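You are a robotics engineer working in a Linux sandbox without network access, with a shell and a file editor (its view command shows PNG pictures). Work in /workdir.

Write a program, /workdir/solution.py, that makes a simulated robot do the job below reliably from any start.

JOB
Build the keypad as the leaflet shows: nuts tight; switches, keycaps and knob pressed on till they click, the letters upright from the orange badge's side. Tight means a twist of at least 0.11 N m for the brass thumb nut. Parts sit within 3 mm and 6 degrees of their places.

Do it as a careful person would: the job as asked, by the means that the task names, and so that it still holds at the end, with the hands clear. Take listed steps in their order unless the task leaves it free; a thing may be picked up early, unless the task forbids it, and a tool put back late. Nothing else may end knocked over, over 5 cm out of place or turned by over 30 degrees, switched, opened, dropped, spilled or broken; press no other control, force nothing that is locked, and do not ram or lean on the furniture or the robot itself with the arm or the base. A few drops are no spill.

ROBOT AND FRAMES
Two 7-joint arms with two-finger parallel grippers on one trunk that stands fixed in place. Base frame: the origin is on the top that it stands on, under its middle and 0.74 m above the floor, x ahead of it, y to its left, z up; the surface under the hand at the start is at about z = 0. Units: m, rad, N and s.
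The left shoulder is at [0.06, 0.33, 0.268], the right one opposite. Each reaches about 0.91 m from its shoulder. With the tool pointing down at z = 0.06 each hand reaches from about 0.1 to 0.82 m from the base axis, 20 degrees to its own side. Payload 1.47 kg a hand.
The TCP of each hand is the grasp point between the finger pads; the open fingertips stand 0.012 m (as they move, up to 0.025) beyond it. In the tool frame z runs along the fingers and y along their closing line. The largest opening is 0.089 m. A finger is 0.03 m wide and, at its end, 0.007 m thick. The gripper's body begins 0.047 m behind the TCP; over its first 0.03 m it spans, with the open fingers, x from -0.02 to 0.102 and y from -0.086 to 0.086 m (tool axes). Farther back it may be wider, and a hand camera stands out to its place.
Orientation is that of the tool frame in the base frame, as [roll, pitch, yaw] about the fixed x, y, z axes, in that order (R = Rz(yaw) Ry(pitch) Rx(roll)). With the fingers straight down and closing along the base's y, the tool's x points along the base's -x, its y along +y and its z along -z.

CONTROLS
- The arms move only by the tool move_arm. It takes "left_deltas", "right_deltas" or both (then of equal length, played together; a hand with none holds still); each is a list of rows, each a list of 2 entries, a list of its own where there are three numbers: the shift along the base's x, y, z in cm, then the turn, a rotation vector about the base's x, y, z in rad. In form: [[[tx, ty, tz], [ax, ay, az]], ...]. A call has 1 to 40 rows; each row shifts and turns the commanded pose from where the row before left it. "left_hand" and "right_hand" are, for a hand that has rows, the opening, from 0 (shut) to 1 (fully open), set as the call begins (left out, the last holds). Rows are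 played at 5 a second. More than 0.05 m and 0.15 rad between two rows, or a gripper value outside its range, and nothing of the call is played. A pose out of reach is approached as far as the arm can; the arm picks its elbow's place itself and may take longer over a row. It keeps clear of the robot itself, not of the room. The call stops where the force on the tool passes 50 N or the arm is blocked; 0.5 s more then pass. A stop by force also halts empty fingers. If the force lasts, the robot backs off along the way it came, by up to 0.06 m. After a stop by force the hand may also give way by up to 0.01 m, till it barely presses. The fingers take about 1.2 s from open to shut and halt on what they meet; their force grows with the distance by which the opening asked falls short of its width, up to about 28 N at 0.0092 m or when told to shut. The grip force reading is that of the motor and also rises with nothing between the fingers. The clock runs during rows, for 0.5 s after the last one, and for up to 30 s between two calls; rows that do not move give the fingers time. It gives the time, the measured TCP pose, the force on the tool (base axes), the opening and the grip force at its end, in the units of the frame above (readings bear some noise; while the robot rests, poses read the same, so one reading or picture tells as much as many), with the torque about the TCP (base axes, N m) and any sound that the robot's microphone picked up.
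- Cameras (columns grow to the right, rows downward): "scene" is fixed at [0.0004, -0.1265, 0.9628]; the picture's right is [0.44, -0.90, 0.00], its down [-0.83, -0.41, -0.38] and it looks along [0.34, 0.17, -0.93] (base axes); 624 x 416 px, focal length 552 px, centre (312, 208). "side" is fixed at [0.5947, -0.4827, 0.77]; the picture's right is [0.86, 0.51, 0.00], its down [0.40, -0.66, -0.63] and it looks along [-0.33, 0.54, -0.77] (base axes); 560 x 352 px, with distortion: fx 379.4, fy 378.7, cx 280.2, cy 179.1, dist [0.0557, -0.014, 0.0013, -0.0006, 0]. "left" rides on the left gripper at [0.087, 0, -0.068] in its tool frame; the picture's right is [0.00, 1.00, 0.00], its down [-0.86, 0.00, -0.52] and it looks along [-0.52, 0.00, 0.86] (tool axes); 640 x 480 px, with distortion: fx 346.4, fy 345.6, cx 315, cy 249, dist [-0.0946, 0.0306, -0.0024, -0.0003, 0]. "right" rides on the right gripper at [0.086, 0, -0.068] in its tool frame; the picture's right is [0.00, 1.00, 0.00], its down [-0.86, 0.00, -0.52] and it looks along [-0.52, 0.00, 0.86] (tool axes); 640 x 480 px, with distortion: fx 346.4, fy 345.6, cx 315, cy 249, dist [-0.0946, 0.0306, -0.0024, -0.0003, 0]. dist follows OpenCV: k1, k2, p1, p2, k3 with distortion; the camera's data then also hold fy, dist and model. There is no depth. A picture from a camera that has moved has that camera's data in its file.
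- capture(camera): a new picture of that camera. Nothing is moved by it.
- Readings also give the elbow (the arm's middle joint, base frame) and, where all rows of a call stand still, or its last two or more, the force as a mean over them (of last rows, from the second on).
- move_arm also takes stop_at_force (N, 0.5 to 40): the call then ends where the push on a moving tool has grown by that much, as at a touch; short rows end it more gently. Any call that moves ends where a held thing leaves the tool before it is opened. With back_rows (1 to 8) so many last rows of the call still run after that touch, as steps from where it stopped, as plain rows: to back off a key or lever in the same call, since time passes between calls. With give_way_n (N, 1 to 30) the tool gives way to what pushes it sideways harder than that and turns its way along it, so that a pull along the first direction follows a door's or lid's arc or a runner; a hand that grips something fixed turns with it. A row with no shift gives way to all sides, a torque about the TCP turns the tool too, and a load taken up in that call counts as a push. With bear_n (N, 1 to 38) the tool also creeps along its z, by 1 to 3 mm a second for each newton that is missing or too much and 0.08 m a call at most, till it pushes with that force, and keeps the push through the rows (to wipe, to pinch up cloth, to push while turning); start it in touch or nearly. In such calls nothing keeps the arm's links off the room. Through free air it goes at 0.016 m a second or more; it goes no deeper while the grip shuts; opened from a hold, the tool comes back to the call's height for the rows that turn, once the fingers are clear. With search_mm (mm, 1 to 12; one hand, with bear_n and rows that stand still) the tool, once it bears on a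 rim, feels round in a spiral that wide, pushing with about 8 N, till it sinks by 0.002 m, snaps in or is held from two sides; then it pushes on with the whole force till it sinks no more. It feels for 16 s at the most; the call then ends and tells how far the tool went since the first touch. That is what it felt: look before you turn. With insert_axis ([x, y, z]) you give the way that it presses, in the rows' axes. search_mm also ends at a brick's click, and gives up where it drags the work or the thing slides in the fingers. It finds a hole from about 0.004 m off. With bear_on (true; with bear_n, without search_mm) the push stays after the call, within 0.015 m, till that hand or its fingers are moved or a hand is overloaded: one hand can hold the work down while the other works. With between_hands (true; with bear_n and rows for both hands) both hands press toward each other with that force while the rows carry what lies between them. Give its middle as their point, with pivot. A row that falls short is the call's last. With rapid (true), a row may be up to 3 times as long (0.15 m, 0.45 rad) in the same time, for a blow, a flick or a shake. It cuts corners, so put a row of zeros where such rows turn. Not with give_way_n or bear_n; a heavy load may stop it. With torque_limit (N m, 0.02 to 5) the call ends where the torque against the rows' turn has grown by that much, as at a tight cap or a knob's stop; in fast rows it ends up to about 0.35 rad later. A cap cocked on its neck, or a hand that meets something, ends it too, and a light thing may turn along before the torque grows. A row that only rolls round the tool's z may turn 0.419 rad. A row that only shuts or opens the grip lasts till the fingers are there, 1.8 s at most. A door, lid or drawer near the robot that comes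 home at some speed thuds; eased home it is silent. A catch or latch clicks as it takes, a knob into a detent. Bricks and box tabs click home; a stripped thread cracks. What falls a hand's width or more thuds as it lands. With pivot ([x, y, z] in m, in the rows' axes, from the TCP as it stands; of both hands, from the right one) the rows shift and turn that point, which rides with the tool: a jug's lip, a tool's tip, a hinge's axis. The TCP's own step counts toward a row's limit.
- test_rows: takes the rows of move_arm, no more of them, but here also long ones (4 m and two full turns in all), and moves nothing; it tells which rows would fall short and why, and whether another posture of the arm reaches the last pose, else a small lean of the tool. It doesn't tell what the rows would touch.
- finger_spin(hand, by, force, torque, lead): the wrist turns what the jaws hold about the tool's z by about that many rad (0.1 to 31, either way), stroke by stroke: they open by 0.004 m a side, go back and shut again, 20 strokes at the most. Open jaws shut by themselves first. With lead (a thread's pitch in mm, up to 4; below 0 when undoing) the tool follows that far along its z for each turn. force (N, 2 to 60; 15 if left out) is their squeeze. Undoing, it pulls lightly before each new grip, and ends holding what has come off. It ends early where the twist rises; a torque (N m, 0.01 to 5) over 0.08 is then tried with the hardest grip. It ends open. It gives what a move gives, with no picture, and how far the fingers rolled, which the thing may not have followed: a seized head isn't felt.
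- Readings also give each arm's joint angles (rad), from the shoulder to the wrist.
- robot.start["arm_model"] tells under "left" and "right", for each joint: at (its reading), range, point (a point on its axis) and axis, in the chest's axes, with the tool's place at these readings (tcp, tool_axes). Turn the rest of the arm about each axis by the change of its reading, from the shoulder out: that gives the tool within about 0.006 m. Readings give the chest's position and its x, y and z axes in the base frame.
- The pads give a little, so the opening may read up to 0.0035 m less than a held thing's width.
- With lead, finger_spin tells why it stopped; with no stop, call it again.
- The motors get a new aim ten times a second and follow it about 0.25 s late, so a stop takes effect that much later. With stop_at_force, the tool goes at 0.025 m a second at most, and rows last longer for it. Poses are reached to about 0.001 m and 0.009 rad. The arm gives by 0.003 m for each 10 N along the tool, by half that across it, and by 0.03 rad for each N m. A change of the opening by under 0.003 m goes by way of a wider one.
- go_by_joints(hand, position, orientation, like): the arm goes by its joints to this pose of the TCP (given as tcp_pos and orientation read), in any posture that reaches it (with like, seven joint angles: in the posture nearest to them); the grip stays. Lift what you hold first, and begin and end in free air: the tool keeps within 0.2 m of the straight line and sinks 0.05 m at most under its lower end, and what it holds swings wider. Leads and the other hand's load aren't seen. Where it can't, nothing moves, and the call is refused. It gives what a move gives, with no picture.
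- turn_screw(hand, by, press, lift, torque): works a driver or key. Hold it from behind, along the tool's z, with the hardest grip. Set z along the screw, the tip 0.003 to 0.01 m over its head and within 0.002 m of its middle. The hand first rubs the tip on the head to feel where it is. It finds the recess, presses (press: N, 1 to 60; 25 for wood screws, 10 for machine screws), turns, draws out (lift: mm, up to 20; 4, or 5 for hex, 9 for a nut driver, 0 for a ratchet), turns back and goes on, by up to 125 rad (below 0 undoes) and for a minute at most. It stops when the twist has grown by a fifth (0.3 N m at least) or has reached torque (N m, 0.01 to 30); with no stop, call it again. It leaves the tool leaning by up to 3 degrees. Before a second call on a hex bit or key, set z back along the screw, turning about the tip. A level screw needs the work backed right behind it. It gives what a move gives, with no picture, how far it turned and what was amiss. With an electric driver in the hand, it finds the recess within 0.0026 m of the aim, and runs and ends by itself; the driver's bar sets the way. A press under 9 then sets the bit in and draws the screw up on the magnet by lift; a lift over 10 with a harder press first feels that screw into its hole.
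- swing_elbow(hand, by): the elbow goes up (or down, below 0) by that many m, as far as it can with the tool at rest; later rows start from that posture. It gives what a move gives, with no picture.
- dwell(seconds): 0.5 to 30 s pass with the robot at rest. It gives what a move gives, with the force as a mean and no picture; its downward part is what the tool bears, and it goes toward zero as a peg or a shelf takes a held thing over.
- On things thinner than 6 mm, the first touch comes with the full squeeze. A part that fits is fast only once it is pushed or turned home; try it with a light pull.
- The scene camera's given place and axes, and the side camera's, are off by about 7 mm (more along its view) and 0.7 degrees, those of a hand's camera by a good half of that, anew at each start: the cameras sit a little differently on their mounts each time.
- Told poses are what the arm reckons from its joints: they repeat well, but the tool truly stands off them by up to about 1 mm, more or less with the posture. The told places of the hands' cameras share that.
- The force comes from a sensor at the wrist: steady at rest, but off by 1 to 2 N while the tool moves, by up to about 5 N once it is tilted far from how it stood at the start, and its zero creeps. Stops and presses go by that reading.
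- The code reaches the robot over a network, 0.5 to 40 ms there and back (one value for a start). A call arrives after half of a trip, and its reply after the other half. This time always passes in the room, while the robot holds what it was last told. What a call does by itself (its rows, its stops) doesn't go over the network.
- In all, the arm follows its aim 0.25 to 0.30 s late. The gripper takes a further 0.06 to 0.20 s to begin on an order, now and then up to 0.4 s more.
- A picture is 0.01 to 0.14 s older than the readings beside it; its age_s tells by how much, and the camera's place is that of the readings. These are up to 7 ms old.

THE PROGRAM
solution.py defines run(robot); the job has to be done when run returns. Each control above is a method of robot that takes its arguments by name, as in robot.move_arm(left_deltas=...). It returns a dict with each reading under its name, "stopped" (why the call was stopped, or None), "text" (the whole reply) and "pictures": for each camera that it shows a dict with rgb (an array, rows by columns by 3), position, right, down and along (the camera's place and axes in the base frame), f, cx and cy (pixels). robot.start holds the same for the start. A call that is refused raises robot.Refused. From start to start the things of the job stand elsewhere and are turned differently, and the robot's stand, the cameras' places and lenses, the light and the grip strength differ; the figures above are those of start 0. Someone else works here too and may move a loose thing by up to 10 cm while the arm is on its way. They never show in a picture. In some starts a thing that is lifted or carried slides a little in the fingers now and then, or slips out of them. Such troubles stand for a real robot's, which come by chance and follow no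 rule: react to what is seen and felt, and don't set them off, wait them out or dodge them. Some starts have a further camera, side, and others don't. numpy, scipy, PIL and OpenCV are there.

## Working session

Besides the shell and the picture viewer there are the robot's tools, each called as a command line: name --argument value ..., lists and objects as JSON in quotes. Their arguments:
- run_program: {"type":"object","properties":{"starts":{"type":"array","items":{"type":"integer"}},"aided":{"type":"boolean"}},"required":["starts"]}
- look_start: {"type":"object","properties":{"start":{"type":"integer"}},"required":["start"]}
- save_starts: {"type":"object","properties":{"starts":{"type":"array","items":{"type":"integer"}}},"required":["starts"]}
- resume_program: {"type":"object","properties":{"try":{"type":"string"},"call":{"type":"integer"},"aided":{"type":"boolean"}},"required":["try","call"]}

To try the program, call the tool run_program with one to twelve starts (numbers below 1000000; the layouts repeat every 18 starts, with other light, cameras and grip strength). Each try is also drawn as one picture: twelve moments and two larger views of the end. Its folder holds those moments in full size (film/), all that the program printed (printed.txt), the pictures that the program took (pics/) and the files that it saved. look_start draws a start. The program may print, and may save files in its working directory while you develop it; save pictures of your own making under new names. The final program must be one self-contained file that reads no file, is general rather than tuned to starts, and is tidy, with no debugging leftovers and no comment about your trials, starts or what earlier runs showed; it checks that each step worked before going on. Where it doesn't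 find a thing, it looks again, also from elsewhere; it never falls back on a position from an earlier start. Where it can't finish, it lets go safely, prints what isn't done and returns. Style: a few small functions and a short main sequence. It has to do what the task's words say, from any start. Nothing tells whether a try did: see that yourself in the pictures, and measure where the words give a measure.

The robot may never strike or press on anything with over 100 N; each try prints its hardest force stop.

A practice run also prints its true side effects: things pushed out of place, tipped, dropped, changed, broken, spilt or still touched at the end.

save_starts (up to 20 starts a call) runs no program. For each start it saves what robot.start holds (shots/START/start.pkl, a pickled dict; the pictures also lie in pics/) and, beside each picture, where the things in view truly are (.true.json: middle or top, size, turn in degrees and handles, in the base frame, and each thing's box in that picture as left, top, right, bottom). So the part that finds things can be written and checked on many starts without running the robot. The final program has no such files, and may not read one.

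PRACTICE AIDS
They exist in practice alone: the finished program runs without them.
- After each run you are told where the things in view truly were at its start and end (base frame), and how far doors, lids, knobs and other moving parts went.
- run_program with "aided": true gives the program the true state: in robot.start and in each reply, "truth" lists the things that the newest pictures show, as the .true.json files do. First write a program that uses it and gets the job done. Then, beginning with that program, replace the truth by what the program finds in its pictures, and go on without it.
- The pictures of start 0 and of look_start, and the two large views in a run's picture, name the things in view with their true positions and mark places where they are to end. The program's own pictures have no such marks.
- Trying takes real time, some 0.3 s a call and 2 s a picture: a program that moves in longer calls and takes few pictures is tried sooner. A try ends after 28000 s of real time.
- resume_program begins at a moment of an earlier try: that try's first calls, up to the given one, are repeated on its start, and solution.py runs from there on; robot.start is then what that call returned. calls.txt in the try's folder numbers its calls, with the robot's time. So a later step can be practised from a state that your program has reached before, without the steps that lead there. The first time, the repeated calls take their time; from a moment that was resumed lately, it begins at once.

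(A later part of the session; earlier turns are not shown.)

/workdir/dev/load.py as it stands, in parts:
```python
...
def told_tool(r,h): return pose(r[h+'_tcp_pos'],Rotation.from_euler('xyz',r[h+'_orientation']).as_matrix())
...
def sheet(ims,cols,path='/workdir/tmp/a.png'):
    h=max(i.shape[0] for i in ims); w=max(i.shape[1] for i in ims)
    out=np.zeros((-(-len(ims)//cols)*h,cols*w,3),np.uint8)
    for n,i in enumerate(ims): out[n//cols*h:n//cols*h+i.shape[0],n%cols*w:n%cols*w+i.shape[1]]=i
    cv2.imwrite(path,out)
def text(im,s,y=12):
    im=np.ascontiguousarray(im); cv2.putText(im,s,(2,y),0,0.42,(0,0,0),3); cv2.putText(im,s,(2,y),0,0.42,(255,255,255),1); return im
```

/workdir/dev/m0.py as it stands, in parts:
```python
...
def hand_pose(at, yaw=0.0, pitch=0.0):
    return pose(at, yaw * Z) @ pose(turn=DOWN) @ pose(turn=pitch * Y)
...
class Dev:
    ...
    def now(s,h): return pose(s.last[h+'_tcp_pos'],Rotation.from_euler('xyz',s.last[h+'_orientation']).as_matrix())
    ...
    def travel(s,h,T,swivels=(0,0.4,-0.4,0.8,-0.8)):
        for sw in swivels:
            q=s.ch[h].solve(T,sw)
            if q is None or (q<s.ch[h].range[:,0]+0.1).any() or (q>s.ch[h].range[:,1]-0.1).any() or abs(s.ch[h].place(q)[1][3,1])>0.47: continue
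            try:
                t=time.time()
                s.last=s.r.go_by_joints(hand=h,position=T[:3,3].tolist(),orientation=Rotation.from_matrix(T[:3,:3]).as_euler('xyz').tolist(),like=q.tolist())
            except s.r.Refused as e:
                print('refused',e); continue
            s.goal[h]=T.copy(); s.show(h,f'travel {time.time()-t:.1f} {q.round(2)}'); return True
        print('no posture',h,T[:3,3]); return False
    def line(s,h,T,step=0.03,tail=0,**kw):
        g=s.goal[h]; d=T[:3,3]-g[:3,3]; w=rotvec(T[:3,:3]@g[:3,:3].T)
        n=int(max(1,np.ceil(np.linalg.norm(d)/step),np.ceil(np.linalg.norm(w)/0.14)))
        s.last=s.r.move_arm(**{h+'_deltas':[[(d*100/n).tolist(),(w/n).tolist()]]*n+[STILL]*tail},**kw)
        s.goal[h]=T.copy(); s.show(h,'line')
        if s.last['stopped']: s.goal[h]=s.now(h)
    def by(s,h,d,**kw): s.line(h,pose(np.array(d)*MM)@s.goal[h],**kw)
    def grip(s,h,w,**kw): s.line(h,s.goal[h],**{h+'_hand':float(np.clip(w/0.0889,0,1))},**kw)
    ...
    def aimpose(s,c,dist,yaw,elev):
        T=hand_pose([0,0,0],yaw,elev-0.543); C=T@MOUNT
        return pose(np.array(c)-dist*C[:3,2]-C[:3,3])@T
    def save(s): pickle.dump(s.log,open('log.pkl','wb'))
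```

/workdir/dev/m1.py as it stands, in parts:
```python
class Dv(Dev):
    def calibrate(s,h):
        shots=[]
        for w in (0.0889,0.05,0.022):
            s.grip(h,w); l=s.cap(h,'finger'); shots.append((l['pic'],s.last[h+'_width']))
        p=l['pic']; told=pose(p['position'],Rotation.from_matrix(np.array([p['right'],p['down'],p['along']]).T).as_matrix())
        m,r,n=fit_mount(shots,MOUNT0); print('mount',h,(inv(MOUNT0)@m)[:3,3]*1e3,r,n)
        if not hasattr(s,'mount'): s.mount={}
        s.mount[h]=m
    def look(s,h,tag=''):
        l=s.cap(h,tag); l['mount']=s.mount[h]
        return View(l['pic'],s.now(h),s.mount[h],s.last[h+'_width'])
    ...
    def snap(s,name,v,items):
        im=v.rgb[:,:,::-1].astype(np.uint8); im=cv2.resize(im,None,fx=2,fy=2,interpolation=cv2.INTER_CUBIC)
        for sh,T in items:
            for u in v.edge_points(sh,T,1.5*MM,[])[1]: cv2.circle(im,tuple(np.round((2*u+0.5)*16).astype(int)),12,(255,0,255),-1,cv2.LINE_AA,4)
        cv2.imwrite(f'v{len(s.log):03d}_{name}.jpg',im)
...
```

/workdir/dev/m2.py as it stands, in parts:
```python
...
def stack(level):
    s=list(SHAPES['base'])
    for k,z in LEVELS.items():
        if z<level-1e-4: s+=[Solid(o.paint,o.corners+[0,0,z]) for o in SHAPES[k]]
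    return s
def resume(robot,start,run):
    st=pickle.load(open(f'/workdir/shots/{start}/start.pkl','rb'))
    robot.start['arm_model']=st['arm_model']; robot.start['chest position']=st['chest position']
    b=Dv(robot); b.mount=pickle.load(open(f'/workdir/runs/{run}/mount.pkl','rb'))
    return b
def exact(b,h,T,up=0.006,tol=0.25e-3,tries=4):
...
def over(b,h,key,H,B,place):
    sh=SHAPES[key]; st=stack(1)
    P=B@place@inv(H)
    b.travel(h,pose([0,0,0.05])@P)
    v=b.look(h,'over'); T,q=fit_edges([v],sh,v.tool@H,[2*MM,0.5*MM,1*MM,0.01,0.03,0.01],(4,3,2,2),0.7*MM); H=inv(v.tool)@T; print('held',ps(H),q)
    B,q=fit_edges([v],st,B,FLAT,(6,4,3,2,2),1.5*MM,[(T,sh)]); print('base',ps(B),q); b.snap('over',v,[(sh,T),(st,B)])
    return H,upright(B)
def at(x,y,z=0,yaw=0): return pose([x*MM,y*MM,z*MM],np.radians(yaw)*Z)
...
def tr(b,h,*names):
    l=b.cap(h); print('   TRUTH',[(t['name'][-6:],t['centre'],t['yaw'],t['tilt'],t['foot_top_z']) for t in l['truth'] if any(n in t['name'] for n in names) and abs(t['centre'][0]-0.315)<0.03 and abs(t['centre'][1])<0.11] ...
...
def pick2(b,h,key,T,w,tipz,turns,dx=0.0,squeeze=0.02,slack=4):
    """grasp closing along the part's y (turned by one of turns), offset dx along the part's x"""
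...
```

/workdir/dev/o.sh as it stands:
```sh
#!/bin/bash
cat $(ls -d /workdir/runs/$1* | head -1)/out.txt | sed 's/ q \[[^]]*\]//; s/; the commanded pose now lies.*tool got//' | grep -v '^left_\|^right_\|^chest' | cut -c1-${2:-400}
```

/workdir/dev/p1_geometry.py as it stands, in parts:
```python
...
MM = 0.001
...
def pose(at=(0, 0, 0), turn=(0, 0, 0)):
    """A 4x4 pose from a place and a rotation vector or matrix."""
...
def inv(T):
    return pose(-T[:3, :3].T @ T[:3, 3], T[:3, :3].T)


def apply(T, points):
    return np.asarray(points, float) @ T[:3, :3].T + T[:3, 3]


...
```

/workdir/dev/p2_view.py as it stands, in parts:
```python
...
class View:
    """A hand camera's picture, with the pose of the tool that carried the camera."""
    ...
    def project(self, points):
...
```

resume_program --try "014_start4" --call 276 --aided true

```text
start 4: the program ran to its end; ended at 469 s after 34 calls; force stops 0; side effects: none; picture: runs/015_start4/film.png
truly, at the start (base frame, m): keypad base middle [0.315, 0.0, 0.022], turned -90.0 degrees; foam strip middle [0.413, 0.07, 0.019], turned -90.0 degrees; keypad circuit board middle [0.413, -0.15, 0.027], turned -90.0 degrees; switch plate middle [0.335, 0.238, 0.02], turned 0.0 degrees; brass thumb nut middle [0.22, 0.297, 0.006], turned -108.0 degrees; brass thumb nut middle [0.127, -0.11, 0.006], turned 77.0 degrees; key switch middle [0.319, 0.191, 0.016], turned -125.0 degrees; key switch middle [0.184, -0.157, 0.008], turned -104.0 degrees; key switch middle [0.176, 0.126, 0.008], turned 19.0 degrees; key switch middle [0.129, -0.192, 0.008], turned 20.0 degrees; key switch middle [0.148, -0.233, 0.008], turned -63.0 degrees; red keycap middle [0.26, -0.317, 0.006], turned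 102.0 degrees; green keycap middle [0.13, -0.149, 0.006], turned -35.0 degrees; yellow keycap middle [0.278, -0.209, 0.014], turned 51.0 degrees; blue keycap middle [0.429, -0.334, 0.006], turned -99.0 degrees; white keycap middle [0.295, -0.254, 0.014], turned 165.0 degrees
truly, at the end (base frame, m): keypad base middle [0.315, 0.001, 0.022], turned -91.0 degrees; foam strip middle [0.315, 0.001, 0.021], turned -91.0 degrees; keypad circuit board middle [0.315, 0.001, 0.033], turned -91.0 degrees; switch plate middle [0.315, 0.002, 0.027], turned -91.0 degrees; brass thumb nut middle [0.22, 0.297, 0.006], turned -108.0 degrees; brass thumb nut middle [0.321, -0.086, 0.035], turned 3.0 degrees; key switch middle [0.316, 0.06, 0.033], turned 179.0 degrees; key switch middle [0.184, -0.157, 0.008], turned -104.0 degrees; key switch middle [0.149, 0.2, 0.008], turned 27.0 degrees; key switch middle [0.129, -0.192, 0.008], turned 20.0 degrees; key switch middle [0.148, -0.233, 0.008], turned -63.0 degrees; red keycap middle [0.26, -0.317, 0.006], turned 102.0 degrees; green keycap middle [0.13, -0.149, 0.006], turned -35.0 degrees; yellow keycap middle [0.317, 0.06, 0.043], turned -91.0 degrees; blue keycap middle [0.429, -0.334, 0.006], turned -99.0 degrees; white keycap middle [0.295, -0.253, 0.014], turned 165.0 degrees
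```

```bash
cd /workdir; dev/o.sh 015 600; tail -2 runs/015_start4/calls.txt
```

```text
line r [315.7  59.4  63.6] e [ 0.2  0.4 -0.1] [0. 0. 0.] F [-1.2, -2.7, 6.6] T [0.04, 0.07, 0.01] w 0.0182 27.7 t 436.2  []
   TRUTH [('keycap', [0.316, 0.059, 0.043], -91.0, 1, [0.037, 0.049])]
line r [315.8  59.5  63.6] e [0.1 0.1 0. ] [ 2. -0.  0.] F [-1.6, -3.3, 10.4] T [-0.02, 0.11, 0.02] w 0.0182 27.5 t 438.0  []
   TRUTH [('keycap', [0.316, 0.059, 0.043], -91.0, 1, [0.037, 0.049])]
line r [316.   59.7  63.6] e [0.2 0.2 0. ] [0. 0. 0.] F [-3.0, -5.1, 14.5] T [-0.07, 0.11, 0.02] w 0.0182 27.9 t 439.8  []
   TRUTH [('keycap', [0.316, 0.06, 0.043], -91.0, 1, [0.037, 0.049])]
line r [316.1  59.9  63.5] e [ 0.1  0.2 -0.1] [-1.  0. -1.] F [-3.8, -6.4, 18.6] T [-0.16, 0.18, 0.02] w 0.0182 28.3 t 441.6  []
   TRUTH [('keycap', [0.316, 0.06, 0.043], -91.0, 1, [0.037, 0.049])]
line r [316.4  61.1  60.7] e [ 0.3  1.2 -2.8] [ 3. -1.  0.] F [-4.5, -7.4, 22.6] T [-0.14, 0.19, 0.01] w 0.0182 28.3 t 443.4  []
   TRUTH [('keycap', [0.316, 0.06, 0.043], -91.0, 1, [0.037, 0.049])]
line r [316.3  62.5  55.4] e [-0.1  1.4 -5.3] [ 4. -4.  0.] F [-5.2, -5.1, 27.2] T [-0.22, 0.15, -0.01] w 0.0182 28.1 t 445.2  []
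   TRUTH [('keycap', [0.317, 0.06, 0.043], -91.0, 1, [0.037, 0.049])]
line r [316.2  62.2  55.4] e [-0.1 -0.3  0. ] [0. 0. 0.] F [0.4, -0.3, 0.4] T [0.04, 0.06, 0.0] w 0.0261 0.1 t 446.7  []
line r [314.8  58.  101.1] e [ -1.5  -4.5 -14.3] [-7.  5. -0.] F [0.3, -0.4, 0.1] T [0.05, 0.06, -0.01] w 0.0261 0.0 t 447.9  []
   TRUTH [('keycap', [0.316, 0.06, 0.043], -91.0, 1, [0.037, 0.049])]
travel 2.2 [ 1.2   0.3   0.    2.06  0.    0.78 -0.37] r [246.6 143.1  97. ] e [ 0.6   -0.9   -0.383] [-0.  0.  0.] F [0.5, -0.2, -0.2] T [0.01, 0.08, -0.01] w 0.0261 0.2 t 449.7  []
line r [245.9 143.7  96.9] e [-0.1   -0.3   -0.483] [-0.  0.  0.] F [0.1, 0.3, -0.1] T [-0.05, 0.02, 0.0] w 0.0399 0.1 t 451.6  []
knob [246.664 144.239   8.028] [  0.03  -0.02 -87.43] 0.83067095
line r [245.7 143.9  97.8] e [-0.3   -0.1    0.417] [-0.  0.  0.] F [0.3, 0.3, -0.1] T [-0.05, 0.06, 0.01] w 0.0281 0.2 t 452.8  []
line r [246.4 144.7  53.3] e [-0.264  0.461  0.889] [-2.  2. -3.] F [0.0, 0.0, 0.4] T [-0.01, -0.02, 0.0] w 0.0281 0.0 t 453.8  []
line r [246.7 144.4  37.3] e [ 0.036  0.161 -0.111] [-2.  2. -3.] F [0.1, 0.1, 0.3] T [-0.01, 0.01, 0.0] w 0.0281 0.1 t 455.0  []
line r [246.7 144.4  37.2] e [ 0.036  0.161 -0.211] [-2.  2. -3.] F [0.4, 0.0, 0.3] T [0.0, 0.05, 0.0] w 0.0201 28.1 t 456.3  []
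line r [246.7 144.4  37.3] e [ 0.036  0.161 -0.111] [-2.  2. -3.] F [0.2, 0.1, 0.0] T [-0.01, 0.03, 0.0] w 0.0201 28.6 t 457.1  []
H0 [-0.101  0.004 29.272] [-179.91   -0.11  179.85]
line r [246.6 143.9  97.6] e [-0.064 -0.339  0.189] [-2.  2. -3.] F [0.4, 0.2, 0.1] T [-0.04, 0.06, -0.01] w 0.0201 27.7 t 458.2  []
held [-0.526 -0.05  29.293] [179.84   1.16 179.84] 0.8016194
travel 4.9 [ 0.82 -0.17  0.    2.55  0.02  0.74 -0.74] r [312.6 -53.3 125. ] e [-0.908  0.66  -0.298] [ 1.  4. -1.] F [0.4, 0.1, -0.4] T [-0.03, 0.06, 0.01] w 0.0201 28.1 t 460.4  []
held [-0.772 -0.078 29.427] [179.72   1.56 179.83] 0.7915118
base [314.71    1.313   7.743] [ -0.02   0.03 -91.15] 0.8698047
line r [314.3 -55.   75.8] e [0.292 0.516 0.62 ] [-3.  4.  3.] F [0.1, -0.1, -0.2] T [0.0, 0.01, 0.0] w 0.0201 27.8 t 462.3  []
line r [314.  -55.2  70. ] e [-0.008  0.316 10.82 ] [3. 1. 3.] F [0.3, -0.4, 0.2] T [0.07, 0.09, 0.0] w 0.0201 28.7 t 464.3 stopped in row 7 (right hand): the force on the tool changed by as much as was asked []
z above base [56.404  0.451 32.82 ]
line r [313.5 -54.4  63.2] e [-0.5  0.8 -6.8] [-2.  2.  2.] F [0.0, 0.2, 0.6] T [0.03, 0.02, 0.01] w 0.0201 28.0 t 466.6 stopped in row 3 (right hand): it sank and bears again, or is held from two sides; the commanded pose is now the measured one ['the right tool went since the first touch: [-0.0004, 0.0004, -0.0066]', 'heard: snap']
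z above base [55.673 -0.124 26.02 ]
line r [313.5 -54.4  63.2] e [0. 0. 0.] [0. 0. 0.] F [0.5, -0.2, 0.0] T [0.02, 0.08, 0.01] w 0.0281 0.2 t 468.1  []
line r [313.6 -54.8 123.4] e [ 0.1 -0.4  0.2] [ 2. -2. -2.] F [0.4, -0.4, -0.4] T [0.06, 0.05, 0.0] w 0.0281 0.1 t 469.0  []
   TRUTH []
[55.132 -0.036 25.068] [-0.04  0.06  0.01] 0.8069928
309 469.0 s capture
310 469.1 s capture
```

```bash
cd /workdir
sed -i 's/(q>s.ch\[h\].range\[:,1\]-0.1).any()/(q>s.ch[h].range[:,1]-0.02).any()/' dev/m0.py
cat >> dev/m2.py <<'E'
def put3(b,h,key,H,B,x,z0,off=(0,0),f0=12):
    H,B=over(b,h,key,H,B,at(x,0,z0))
    aim=exact(b,h,B@at(x+off[0],off[1],z0)@inv(H),tries=1)
    b.line(h,pose([0,0,-0.012])@aim,step=0.001,stop_at_force=3)
    print('z above base',(inv(B)@b.now(h)@H)[:3,3]*1e3); tr(b,h,'key')
    b.by(h,[0,0,0],tail=2,bear_n=f0,search_mm=3); b.goal[h]=b.now(h)
    print('z above base',(inv(B)@b.now(h)@H)[:3,3]*1e3); tr(b,h,'key')
    for f in (15,19):
        if 'heard' in b.last['text']: break
        b.by(h,[0,0,0],tail=5,bear_n=f); b.goal[h]=b.now(h); print('z above base',(inv(B)@b.now(h)@H)[:3,3]*1e3)
    b.grip(h,b.last[h+'_width']+0.008); b.by(h,[0,0,60]); b.goal[h]=b.now(h); tr(b,h,'key')
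    v=b.look(h,'done'); b.snap('done',v,[])
    return B
E
cat > dev/e8.py <<'E'
def run(robot):
    b=resume(robot,4,'006_start4'); B=at(314.5,1.1,8,-91); h='right'; q=np.pi/2
    b.travel(h,hand_pose([0.3,-0.3,0.1],1.5))
    H=pick2(b,h,'red',at(260,-317,0,102),0.018,0.002,[(0,0),(0,1)],dx=0.0)
    B=put3(b,h,'red',H,B,-58,36)
    b.by(h,[0,0,50]); b.travel(h,hand_pose([0.25,-0.1,0.1],0.5))
    H=pick2(b,h,'switch',at(184,-157,0,-104),0.0147,0.0054,[(q,0),(q,1),(0,0),(0,1)],dx=0.003)
    B=put3(b,h,'switch',H,B,-37,25,(1.2,1.0))
    H=pick2(b,h,'green',at(130,-149,0,-35),0.018,0.002,[(0,0),(0,1)],dx=0.004)
    B=put3(b,h,'green',H,B,-37,36,(1.2,1.0))
    b.save()
E
cat dev/p1_geometry.py dev/p2_view.py dev/m0.py dev/m1.py dev/m2.py dev/e8.py > solution.py
```

```text
(no output)
```

resume_program --try "012_start4" --call 261 --aided true

```text
start 4: the program crashed; ended at 475 s after 49 calls; force stops 0; side effects: none; picture: runs/016_start4/film.png
truly, at the start (base frame, m): keypad base middle [0.315, 0.0, 0.022], turned -90.0 degrees; foam strip middle [0.413, 0.07, 0.019], turned -90.0 degrees; keypad circuit board middle [0.413, -0.15, 0.027], turned -90.0 degrees; switch plate middle [0.335, 0.238, 0.02], turned 0.0 degrees; brass thumb nut middle [0.22, 0.297, 0.006], turned -108.0 degrees; brass thumb nut middle [0.127, -0.11, 0.006], turned 77.0 degrees; key switch middle [0.319, 0.191, 0.016], turned -125.0 degrees; key switch middle [0.184, -0.157, 0.008], turned -104.0 degrees; key switch middle [0.176, 0.126, 0.008], turned 19.0 degrees; key switch middle [0.129, -0.192, 0.008], turned 20.0 degrees; key switch middle [0.148, -0.233, 0.008], turned -63.0 degrees; red keycap middle [0.26, -0.317, 0.006], turned 102.0 degrees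; green keycap middle [0.13, -0.149, 0.006], turned -35.0 degrees; yellow keycap middle [0.278, -0.209, 0.014], turned 51.0 degrees; blue keycap middle [0.429, -0.334, 0.006], turned -99.0 degrees; white keycap middle [0.295, -0.254, 0.014], turned 165.0 degrees
truly, at the end (base frame, m): keypad base middle [0.314, -0.001, 0.022], turned -91.0 degrees; foam strip middle [0.314, -0.002, 0.021], turned -91.0 degrees; keypad circuit board middle [0.314, -0.001, 0.033], turned -91.0 degrees; switch plate middle [0.314, -0.001, 0.027], turned -91.0 degrees; brass thumb nut middle [0.22, 0.297, 0.006], turned -108.0 degrees; brass thumb nut middle [0.32, -0.088, 0.035], turned 3.0 degrees; key switch middle [0.315, 0.057, 0.033], turned 179.0 degrees; key switch middle [0.315, 0.036, 0.033], turned 179.0 degrees; key switch middle [0.149, 0.2, 0.008], turned 27.0 degrees; key switch middle [0.129, -0.192, 0.008], turned 20.0 degrees; key switch middle [0.148, -0.233, 0.008], turned -63.0 degrees; red keycap middle [0.315, 0.057, 0.043], turned -91.0 degrees; green keycap middle [0.13, -0.149, 0.006], turned -35.0 degrees; yellow keycap middle [0.278, -0.208, 0.014], turned 51.0 degrees; blue keycap middle [0.429, -0.334, 0.006], turned -99.0 degrees; white keycap middle [0.295, -0.253, 0.014], turned 165.0 degrees
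Traceback (most recent call last):
  File "solution.py", line 516, in run
    H=pick2(b,h,'green',at(130,-149,0,-35),0.018,0.002,[(0,0),(0,1)],dx=0.004)
  File "solution.py", line 459, in pick2
    assert ok
           ^^
AssertionError
```

```bash
cd /workdir; dev/o.sh 016 600 | grep -v '^line.*\[\]$' ; tail -2 runs/016_start4/calls.txt
```

```text
travel 4.1 [ 0.12 -0.63  0.    2.99  0.    0.78  1.77] r [ 300.1 -300.   100.6] e [0.1 0.  0.6] [0. 2. 1.] F [0.9, 0.0, 0.2] T [-0.03, 0.12, 0.0] w 0.0079 0.0 t 417.2  []
travel 1.3 [ 0.06 -0.84  0.    3.14  0.    0.84  1.43] r [ 260.1 -317.    85.9] e [ 0.1    0.    -0.499] [2. 1. 3.] F [0.8, 0.3, 0.3] T [-0.05, 0.11, 0.0] w 0.0079 0.1 t 418.4  []
red [ 259.093 -317.408   -0.263] [ -0.    -0.02 101.16] 0.9631579
H0 [ 0.27  -0.309 26.462] [ 179.91   -0.23 -179.77]
held [ 0.762  0.024 25.895] [ 179.88   -1.13 -179.76] 0.9909176
travel 7.4 [ 0.99  0.14  0.    2.2  -0.02  0.82 -0.55] r [315.4  59.3 119.8] e [-0.033  0.46  -0.105] [-3. -2. -3.] F [0.5, -0.4, 0.3] T [0.04, 0.07, 0.0] w 0.0182 28.0 t 430.0  []
held [ 0.872  0.051 25.754] [ 179.82   -1.03 -179.83] 0.9632267
base [314.405   0.862   8.245] [  0.01   0.03 -91.03] 0.7532221
z above base [-58.521  -0.21   30.589]
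   TRUTH [('d base', [0.315, 0.001, 0.022], -91.0, 0, [0.008, 0.035]), (' board', [0.314, 0.001, 0.033], -91.0, 0, [0.023, 0.042]), ('switch', [0.316, 0.059, 0.033], 179.0, 0, [0.025, 0.041]), ('keycap', [0.315, 0.059, 0.045], -91.0, 1, [0.038, 0.051])]
line r [315.4  59.   63.3] e [ 0.3 -0.1 -1.3] [ 2. -0. -1.] F [0.3, -0.6, 0.8] T [0.11, 0.07, 0.0] w 0.0182 28.2 t 436.2 stopped in row 3 (right hand): it sank and bears again, or is held from two sides; the commanded pose is now the measured one ['the right tool went since the first touch: [0.0001, -0.0002, -0.001]', 'heard: snap']
z above base [-58.477   0.092  29.289]
   TRUTH [('d base', [0.315, 0.001, 0.022], -91.0, 0, [0.008, 0.035]), (' board', [0.314, 0.001, 0.033], -91.0, 0, [0.023, 0.042]), ('switch', [0.316, 0.059, 0.033], 179.0, 0, [0.025, 0.041]), ('keycap', [0.316, 0.059, 0.043], -91.0, 1, [0.037, 0.05])]
   TRUTH [('d base', [0.315, 0.001, 0.022], -91.0, 0, [0.008, 0.035]), (' board', [0.314, 0.001, 0.033], -91.0, 0, [0.023, 0.042]), ('switch', [0.316, 0.059, 0.033], 179.0, 0, [0.025, 0.041]), ('keycap', [0.316, 0.059, 0.043], -91.0, 0, [0.037, 0.049])]
travel 3.5 [ 0.88 -0.37  0.    2.82  0.    0.69 -2.76] r [ 249.7 -100.1  100.2] e [-0.3 -0.1  0.2] [ 1. -4. -2.] F [0.4, 0.1, 0.1] T [-0.02, 0.06, 0.0] w 0.0264 0.1 t 442.4  []
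travel 2.1 [ 0.94 -0.76  0.    3.09  0.    0.81 -1.96] r [ 186.6 -157.6   90. ] e [-0.311  0.126  0.214] [ 0. -5.  4.] F [0.6, -0.2, -0.1] T [0.03, 0.08, 0.0] w 0.0264 0.0 t 444.1  []
switch [ 184.243 -157.523   -0.067] [   0.05    0.   -104.03] 0.8859588
H0 [ 2.809 -0.004 32.953] [ 179.91   -0.29 -179.76]
held [ 2.298 -0.099 33.368] [ 179.83   -0.02 -179.79] 0.8437229
travel 3.8 [ 0.96  0.08  0.    2.29 -0.    0.77 -0.59] r [315.2  35.5 116.3] e [ 0.163 -0.069 -0.314] [ 5. -1.  3.] F [0.6, -0.1, 0.4] T [0.0, 0.09, -0.01] w 0.0139 28.0 t 454.2  []
held [ 2.424 -0.111 33.161] [ 179.8     0.11 -179.78] 0.87796354
base [314.527   0.62    7.825] [ -0.01  -0.03 -91.01] 0.753146
line r [315.2  34.   57.1] e [-0.919  0.087  3.118] [2. 2. 3.] F [-0.7, 0.8, -1.0] T [-0.02, 0.03, 0.0] w 0.0139 28.1 t 458.2 stopped in row 11 (right hand): the force on the tool changed by as much as was asked ['heard: snap']
z above base [-35.942   0.011  16.124]
   TRUTH [('d base', [0.315, 0.001, 0.022], -91.0, 0, [0.008, 0.035]), (' board', [0.314, 0.001, 0.033], -91.0, 0, [0.023, 0.042]), ('switch', [0.316, 0.059, 0.033], 179.0, 0, [0.025, 0.041]), ('switch', [0.315, 0.038, 0.033], 179.0, 1, [0.025, 0.041]), ('keycap', [0.316, 0.059, 0.043], -91.0, 0, [0.037, 0.049])]
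line r [314.4  31.6  57.1] e [-0.8 -2.4  0. ] [ 6. -7. -0.] F [0.0, 0.9, 0.3] T [-0.1, 0.1, 0.02] w 0.0139 28.1 t 468.5 stopped in row 3 (right hand): it sank and bears again, or is held from two sides; the commanded pose is now the measured one ['the right tool went since the first touch: [-0.001, -0.0023, 0.0]']
z above base [-33.729  -0.516  16.14 ]
   TRUTH [('d base', [0.314, -0.002, 0.022], -91.0, 0, [0.008, 0.035]), (' board', [0.314, -0.001, 0.033], -91.0, 0, [0.023, 0.042]), ('switch', [0.315, 0.057, 0.033], 179.0, 0, [0.025, 0.041]), ('switch', [0.315, 0.036, 0.033], 179.0, 1, [0.025, 0.041]), ('keycap', [0.315, 0.057, 0.043], -91.0, 0, [0.037, 0.049])]
z above base [-33.999  -0.32   16.046]
z above base [-34.101  -0.221  15.946]
   TRUTH [('d base', [0.314, -0.001, 0.022], -91.0, 0, [0.008, 0.035]), (' board', [0.314, -0.001, 0.033], -91.0, 0, [0.023, 0.042]), ('switch', [0.315, 0.057, 0.033], 179.0, 0, [0.025, 0.041]), ('switch', [0.315, 0.036, 0.033], 179.0, 0, [0.025, 0.041]), ('keycap', [0.315, 0.057, 0.043], -91.0, 0, [0.037, 0.049])]
refused it found no way there; nothing moved
no posture right [ 0.133 -0.151  0.086]
refused it found no way there; nothing moved
no posture right [ 0.133 -0.151  0.086]
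307 475.2 s capture
308 475.2 s capture
```

```bash
cd /workdir
cat > dev/e10.py <<'E'
def run(robot):
    b=Dv(robot); rad=np.radians
    b.travel('left',hand_pose([0.28,0.2,0.15],0.0)); b.calibrate('left')
    b.travel('right',hand_pose([0.28,-0.2,0.15],0.0)); b.calibrate('right'); b.grip('right',0.0889)
    pickle.dump(b.mount,open('mount.pkl','wb'))
    # the left hand as the right camera sees it
    for yaw,w in ((0,0.022),(90,0.022),(90,0.06),(180,0.022),(135,0.022)):
        b.travel('left',hand_pose([0.28,0.13,0.15],rad(yaw))); b.grip('left',w)
        if b.travel('right',b.aimpose([0.28,0.13,0.24],0.36,rad(90),rad(5))): b.look('right','hand')
    b.travel('left',hand_pose([0.28,0.45,0.25],0.0))
    for c,d,yaw,el in (([0.04,0,0.07],0.27,180,35),([0.04,0,0.07],0.3,130,30),([0.04,0,0.07],0.3,180,65),([0.04,0,0.07],0.3,-130,30),([0.06,-0.33,0.05],0.3,-130,45),([0.06,-0.33,0.05],0.3,180,45),([0.5,0,0.08],0.4,0,45),([0.5,-0.1,0.08],0.35,60,45)):
        if b.travel('right',b.aimpose(c,d,rad(yaw),rad(el))): b.look('right','room')
    b.travel('right',hand_pose([0.28,-0.4,0.25],0.3))
    b.grip('left',0.0889)
    for h,s in (('left',1),('right',-1)):
        for x,y,yaw in ((0.28,0.3,s*15),(0.28,0.07,0),(0.34,0.07,180),(0.34,0.3,180)):
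            if b.travel(h,hand_pose([x,s*y,0.27],rad(yaw))): b.look(h,'survey')
        b.travel(h,hand_pose([0.28,s*0.45,0.25],s*1.5))
    b.save()
E
cat dev/p1_geometry.py dev/p2_view.py dev/m0.py dev/m1.py dev/m2.py dev/e10.py > solution.py
```

```text
(no output)
```

run_program --starts '[12]' --aided true

```text
start 12: the program ran to its end; ended at 97 s after 70 calls; force stops 0; side effects: none; picture: runs/017_start12/film.png
truly, at the start (base frame, m): keypad base middle [0.265, 0.0, 0.022], turned -90.0 degrees; foam strip middle [0.363, 0.07, 0.019], turned -90.0 degrees; keypad circuit board middle [0.317, -0.3, 0.015], turned -166.0 degrees; switch plate middle [0.285, 0.238, 0.02], turned 0.0 degrees; brass thumb nut middle [0.072, 0.009, 0.006], turned 180.0 degrees; brass thumb nut middle [0.387, -0.083, 0.014], turned -103.0 degrees; key switch middle [0.113, -0.029, 0.008], turned 142.0 degrees; key switch middle [0.203, 0.011, 0.016], turned -61.0 degrees; key switch middle [0.099, 0.214, 0.008], turned 0.0 degrees; key switch middle [0.126, -0.163, 0.007], turned -81.0 degrees; key switch middle [0.311, -0.193, 0.016], turned 37.0 degrees; red keycap middle [0.212, -0.191, 0.014], turned -7.0 degrees; green keycap middle [0.118, 0.054, 0.006], turned -70.0 degrees; yellow keycap middle [0.292, -0.136, 0.014], turned 128.0 degrees; blue keycap middle [0.07, -0.257, 0.006], turned -113.0 degrees; white keycap middle [0.119, 0.102, 0.006], turned -98.0 degrees
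truly, at the end (base frame, m): keypad base middle [0.265, 0.0, 0.022], turned -90.0 degrees; foam strip middle [0.363, 0.07, 0.019], turned -90.0 degrees; keypad circuit board middle [0.317, -0.3, 0.015], turned -166.0 degrees; switch plate middle [0.285, 0.238, 0.02], turned 0.0 degrees; brass thumb nut middle [0.072, 0.009, 0.006], turned 180.0 degrees; brass thumb nut middle [0.387, -0.083, 0.014], turned -103.0 degrees; key switch middle [0.113, -0.029, 0.008], turned 142.0 degrees; key switch middle [0.203, 0.011, 0.016], turned -61.0 degrees; key switch middle [0.099, 0.214, 0.008], turned 0.0 degrees; key switch middle [0.126, -0.163, 0.007], turned -81.0 degrees; key switch middle [0.311, -0.193, 0.016], turned 37.0 degrees; red keycap middle [0.212, -0.191, 0.014], turned -7.0 degrees; green keycap middle [0.118, 0.054, 0.006], turned -70.0 degrees; yellow keycap middle [0.292, -0.136, 0.014], turned 128.0 degrees; blue keycap middle [0.07, -0.257, 0.006], turned -113.0 degrees; white keycap middle [0.119, 0.102, 0.006], turned -98.0 degrees
```

```bash
cd /workdir; dev/o.sh 017 130 | grep -v '^line'; python3 - <<'E'
exec(open('dev/load.py').read())
L=pickle.load(open('runs/017_start12/log.pkl','rb'))
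ims=[text(np.uint8(255*(l['pic']['rgb'][::-1,::-1,::-1]/255.)**0.7),f"{i} {l['tag']}") for i,l in enumerate(L) if l['tag'] in('hand','room')]
sheet([cv2.resize(i,None,fx=0.75,fy=0.75,interpolation=cv2.INTER_AREA) for i in ims],4)
E
```

```text
travel 1.2 [ 0.53 -0.69  0.    2.86  0.    0.97 -2.61] l [279.7 199.8 149.8] e [-0.3 -0.2 -0.2] [-1.  1. -0.] F [-0.1, -0.4, 0.3] 
mount left [-2.09   0.95   3.602] 0.25770353444925287 506
travel 2.3 [ 0.53 -0.69  0.    2.87 -0.    0.97 -2.61] r [ 280.  -199.9  149.6] e [ 0.   0.1 -0.4] [ 4. -2.  2.] F [-0.2, 0.2, 0.0
mount right [ 1.115  2.328 -5.184] 0.22461569380157198 562
travel 1.1 [ 0.74 -0.5   0.    2.75  0.    0.9  -2.4 ] l [280.  129.5 149.8] e [ 0.  -0.5 -0.2] [ 2.  2. -1.] F [0.1, -0.1, -0.5] 
travel 6.0 [ 0.64 -0.68  0.    2.23  0.37  1.33  2.17] r [280.  -65.1 412. ] e [ 0.     0.094 -0.117] [ 0. -3. -2.] F [0.0, 0.0, 0
travel 2.3 [ 0.74 -0.5   0.    2.75  0.    0.9  -0.83] l [279.7 129.8 149.5] e [-0.3 -0.2 -0.5] [-0.  2.  2.] F [-0.2, 0.1, 0.1] T
travel 0.7 [ 0.64 -0.68  0.    2.23  0.37  1.33  2.17] r [280.  -65.2 411.9] e [ 0.    -0.006 -0.217] [ 0. -5. -1.] F [-0.1, 0.0, 
travel 0.6 [ 0.74 -0.5   0.    2.75  0.    0.9  -0.83] l [279.7 129.8 149.5] e [-0.3 -0.2 -0.5] [-0.  2.  2.] F [-0.3, 0.1, 0.0] T
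travel 1.2 [ 0.64 -0.68  0.    2.23  0.37  1.33  2.17] r [280.  -65.2 411.9] e [ 0.    -0.006 -0.217] [ 0. -5. -1.] F [-0.1, 0.0, 
travel 2.3 [ 0.74 -0.5   0.    2.75  0.    0.9   0.74] l [279.6 129.8 149.6] e [-0.4 -0.2 -0.4] [-2.  2.  0.] F [-0.2, 0.2, 0.1] T
travel 0.6 [ 0.64 -0.68  0.    2.23  0.37  1.33  2.17] r [280.  -65.2 411.9] e [ 0.    -0.006 -0.217] [ 0. -5. -1.] F [-0.1, 0.0, 
travel 1.8 [ 0.74 -0.5   0.    2.75  0.    0.9  -0.05] l [280.  130.  149.8] e [ 0.   0.  -0.2] [-1.  1.  0.] F [-0.2, 0.0, 0.0] T
travel 0.8 [ 0.64 -0.68  0.    2.23  0.37  1.33  2.17] r [280.  -65.2 411.9] e [ 0.    -0.006 -0.217] [ 0. -5. -1.] F [-0.2, 0.1, 
travel 3.3 [-0.5  -0.81  0.    2.64  0.    1.32  2.64] l [279.6 450.  249.8] e [-0.4  0.  -0.2] [ 2. -4.  1.] F [-0.2, 0.1, 0.1] T
travel 2.4 [ 1.55 -0.49  0.    2.48 -0.07  1.15  1.58] r [ 81.3   0.  236.6] e [-0.486  0.    -0.037] [-2.  1. -0.] F [0.2, 0.0, 0
travel 1.7 [ 0.94 -0.79  0.4   2.56  0.31  1.34  2.03] r [ 85.9 -55.4 257.9] e [-0.481 -0.126  0.164] [-3. -0.  2.] F [0.1, 0.2, 0
refused it found no way there; nothing moved
refused it found no way there; nothing moved
refused it found no way there; nothing moved
refused it found no way there; nothing moved
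no posture right [-0.009  0.     0.265]
travel 2.1 [ 1.5  -0.29  0.    2.25  0.01  1.2   0.62] r [ 86.5  55.5 258. ] e [0.119 0.226 0.264] [-2. -0.  0.] F [0.2, -0.3, -0.
no posture right [ 0.074 -0.314  0.25 ]
no posture right [ 0.081 -0.33   0.25 ]
travel 3.7 [ 0.63  0.34  0.    1.16  0.15  1.84 -2.49] r [449.5  -0.5 375.8] e [ 0.249 -0.5    0.279] [ 1. -1. -6.] F [0.0, 0.2, -
travel 5.5 [ 0.51  0.14  0.    1.56 -0.12  1.65  2.6 ] r [ 482.1 -131.1  327.2] e [ 0.064  0.015 -0.567] [-1. -1.  3.] F [-0.3, 0.
travel 1.5 [-0.31 -0.9   0.    2.68 -0.    1.36  2.53] r [ 279.9 -400.3  249.7] e [-0.1 -0.3 -0.3] [ 4. -2.  1.] F [0.0, -0.1, 0.0
travel 4.9 [ 0.14 -0.93  0.    2.63  0.    1.44 -2.74] l [279.8 300.  269.8] e [-0.2  0.  -0.2] [ 5. -3. -0.] F [-0.1, -0.1, 0.2] 
travel 2.6 [ 0.87 -0.47  0.    2.36  0.    1.24 -2.27] l [280.5  70.3 269.6] e [ 0.5  0.3 -0.4] [ 4. -0. -4.] F [0.0, 0.1, 0.1] T 
travel 3.0 [ 0.75 -0.32  0.    2.24  0.    1.22  0.75] l [340.3  70.5 270.2] e [0.3 0.5 0.2] [2. 4. 5.] F [-0.2, -0.1, 0.1] T [0.0
travel 2.0 [ 0.11 -0.69  0.    2.51  0.    1.32  0.11] l [340.7 299.2 269.6] e [ 0.7 -0.8 -0.4] [2. 2. 4.] F [-0.1, 0.0, 0.1] T [0
travel 3.0 [-0.5  -0.81  0.    2.64  0.    1.32 -2.14] l [280.7 449.3 250. ] e [ 0.7 -0.7  0. ] [-2. -0.  1.] F [-0.1, -0.4, 0.1] 
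travel 6.4 [ 0.14 -0.93  0.    2.63 -0.    1.44 -2.74] r [ 279.9 -299.9  270. ] e [-0.1  0.1  0. ] [-3. -1.  0.] F [0.2, 0.1, -0.2
travel 1.2 [ 0.87 -0.47  0.    2.36 -0.    1.24 -2.27] r [280.  -69.7 270.4] e [0.  0.3 0.4] [-6. -2. -4.] F [-0.1, -0.2, 0.1] T [
travel 3.8 [ 0.75 -0.32  0.    2.24  0.    1.22  0.75] r [340.  -69.7 269.8] e [ 0.   0.3 -0.2] [2. 3. 2.] F [0.1, 0.2, 0.1] T [-0
travel 2.0 [ 0.11 -0.69  0.    2.51 -0.    1.32  0.11] r [ 340.  -299.7  270.2] e [0.  0.3 0.2] [ 1.  1. -2.] F [0.1, -0.2, 0.1] T
travel 2.8 [-0.5  -0.81  0.    2.64 -0.    1.32 -2.14] r [ 280.7 -448.8  249.7] e [ 0.7  1.2 -0.3] [ 0. -2. -1.] F [0.5, 0.2, 0.1]
```

View /workdir/tmp/a.png

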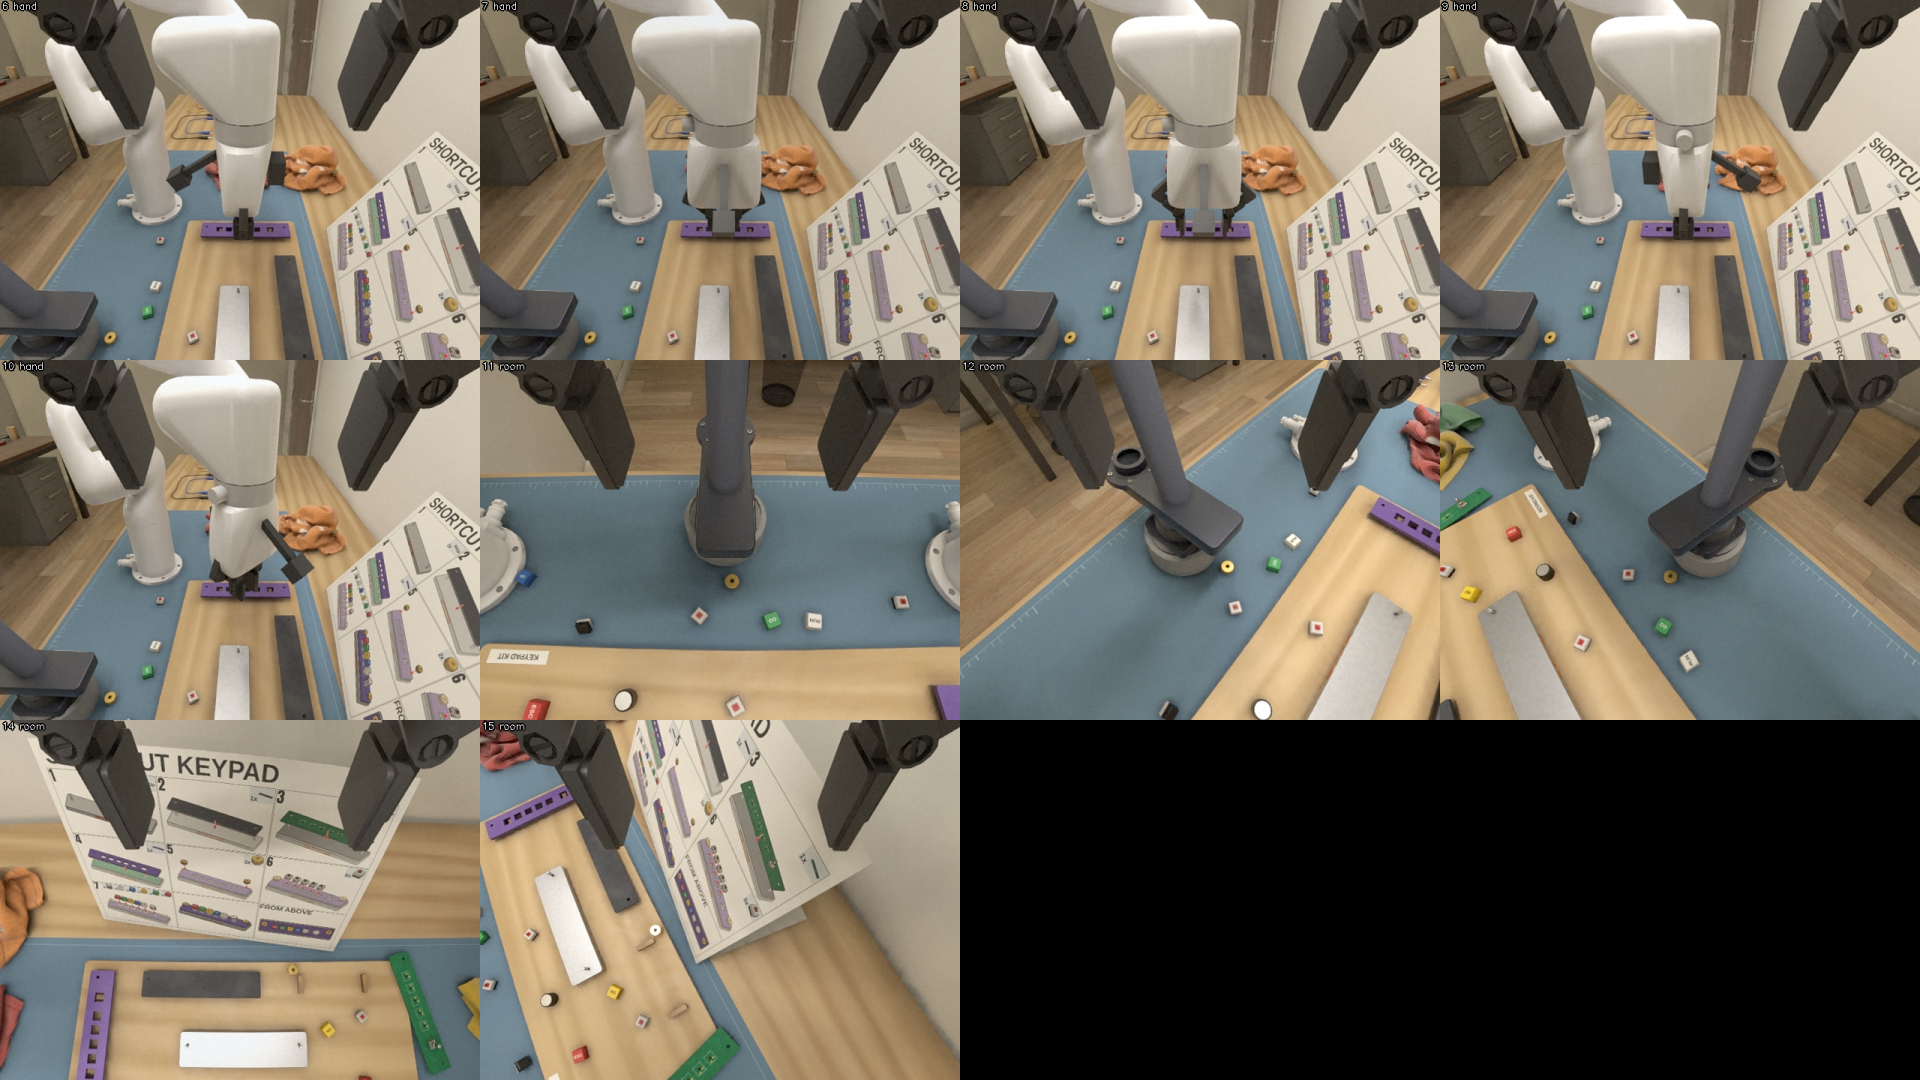

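```bash
cd /workdir; cat >> dev/load.py <<'E'
def view_of(l): 
    h=l['cam']; return View(l['pic'],told_tool(l['read'],h),l['mount'],l['read'][h+'_width'])
def rectify(v,F,a,b,k=2.0,ticks=20,gamma=0.7):
    """plane x-y of frame F; a,b ranges in mm; a runs right, b runs up"""
    A=np.arange(a[0],a[1],1/k); B=np.arange(b[1],b[0],-1/k)
    P=np.stack([*np.meshgrid(A,B),np.zeros((len(B),len(A)))],-1)*MM
    uv=v.project(apply(F,P)).astype(np.float32)
    im=cv2.remap(np.uint8(255*(v.rgb[:,:,::-1]/255)**gamma),uv,None,cv2.INTER_CUBIC)
    if ticks:
        o=im.copy()
        for x in range(-1000,1000,ticks):
            if a[0]<=x<a[1]: cv2.line(o,(int((x-a[0])*k),0),(int((x-a[0])*k),len(B)),(255,0,255),1); cv2.putText(im,str(x),(int((x-a[0])*k)+1,10),0,0.3,(0,0,255)); cv2.putText(o,str(x),(int((x-a[0])*k)+1,10),0,0.3,(0,0,255))
            if b[0]<=x<b[1]: cv2.line(o,(0,int((b[1]-x)*k)),(len(A),int((b[1]-x)*k)),(255,0,255),1); cv2.putText(im,str(x),(1,int((b[1]-x)*k)-1),0,0.3,(0,0,255)); cv2.putText(o,str(x),(1,int((b[1]-x)*k)-1),0,0.3,(0,0,255))
        im=cv2.addWeighted(im,0.7,o,0.3,0)
    return im
E
python3 - <<'E'
exec(open('dev/load.py').read())
L=pickle.load(open('runs/017_start12/log.pkl','rb'))
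ims=[]
for i,ax in ((6,0),(9,0),(7,1),(8,1)):
    l=L[i]; v=view_of(l); T=told_tool(l['read'],'left')
    e=np.eye(3)[ax]; F=T@pose(turn=np.array([e,-Z,np.cross(e,-Z)]).T)
    ims.append(rectify(v,F,(-120,120),(-40,320),2.0))
sheet(ims,4)
E
```

```text
(no output)
```

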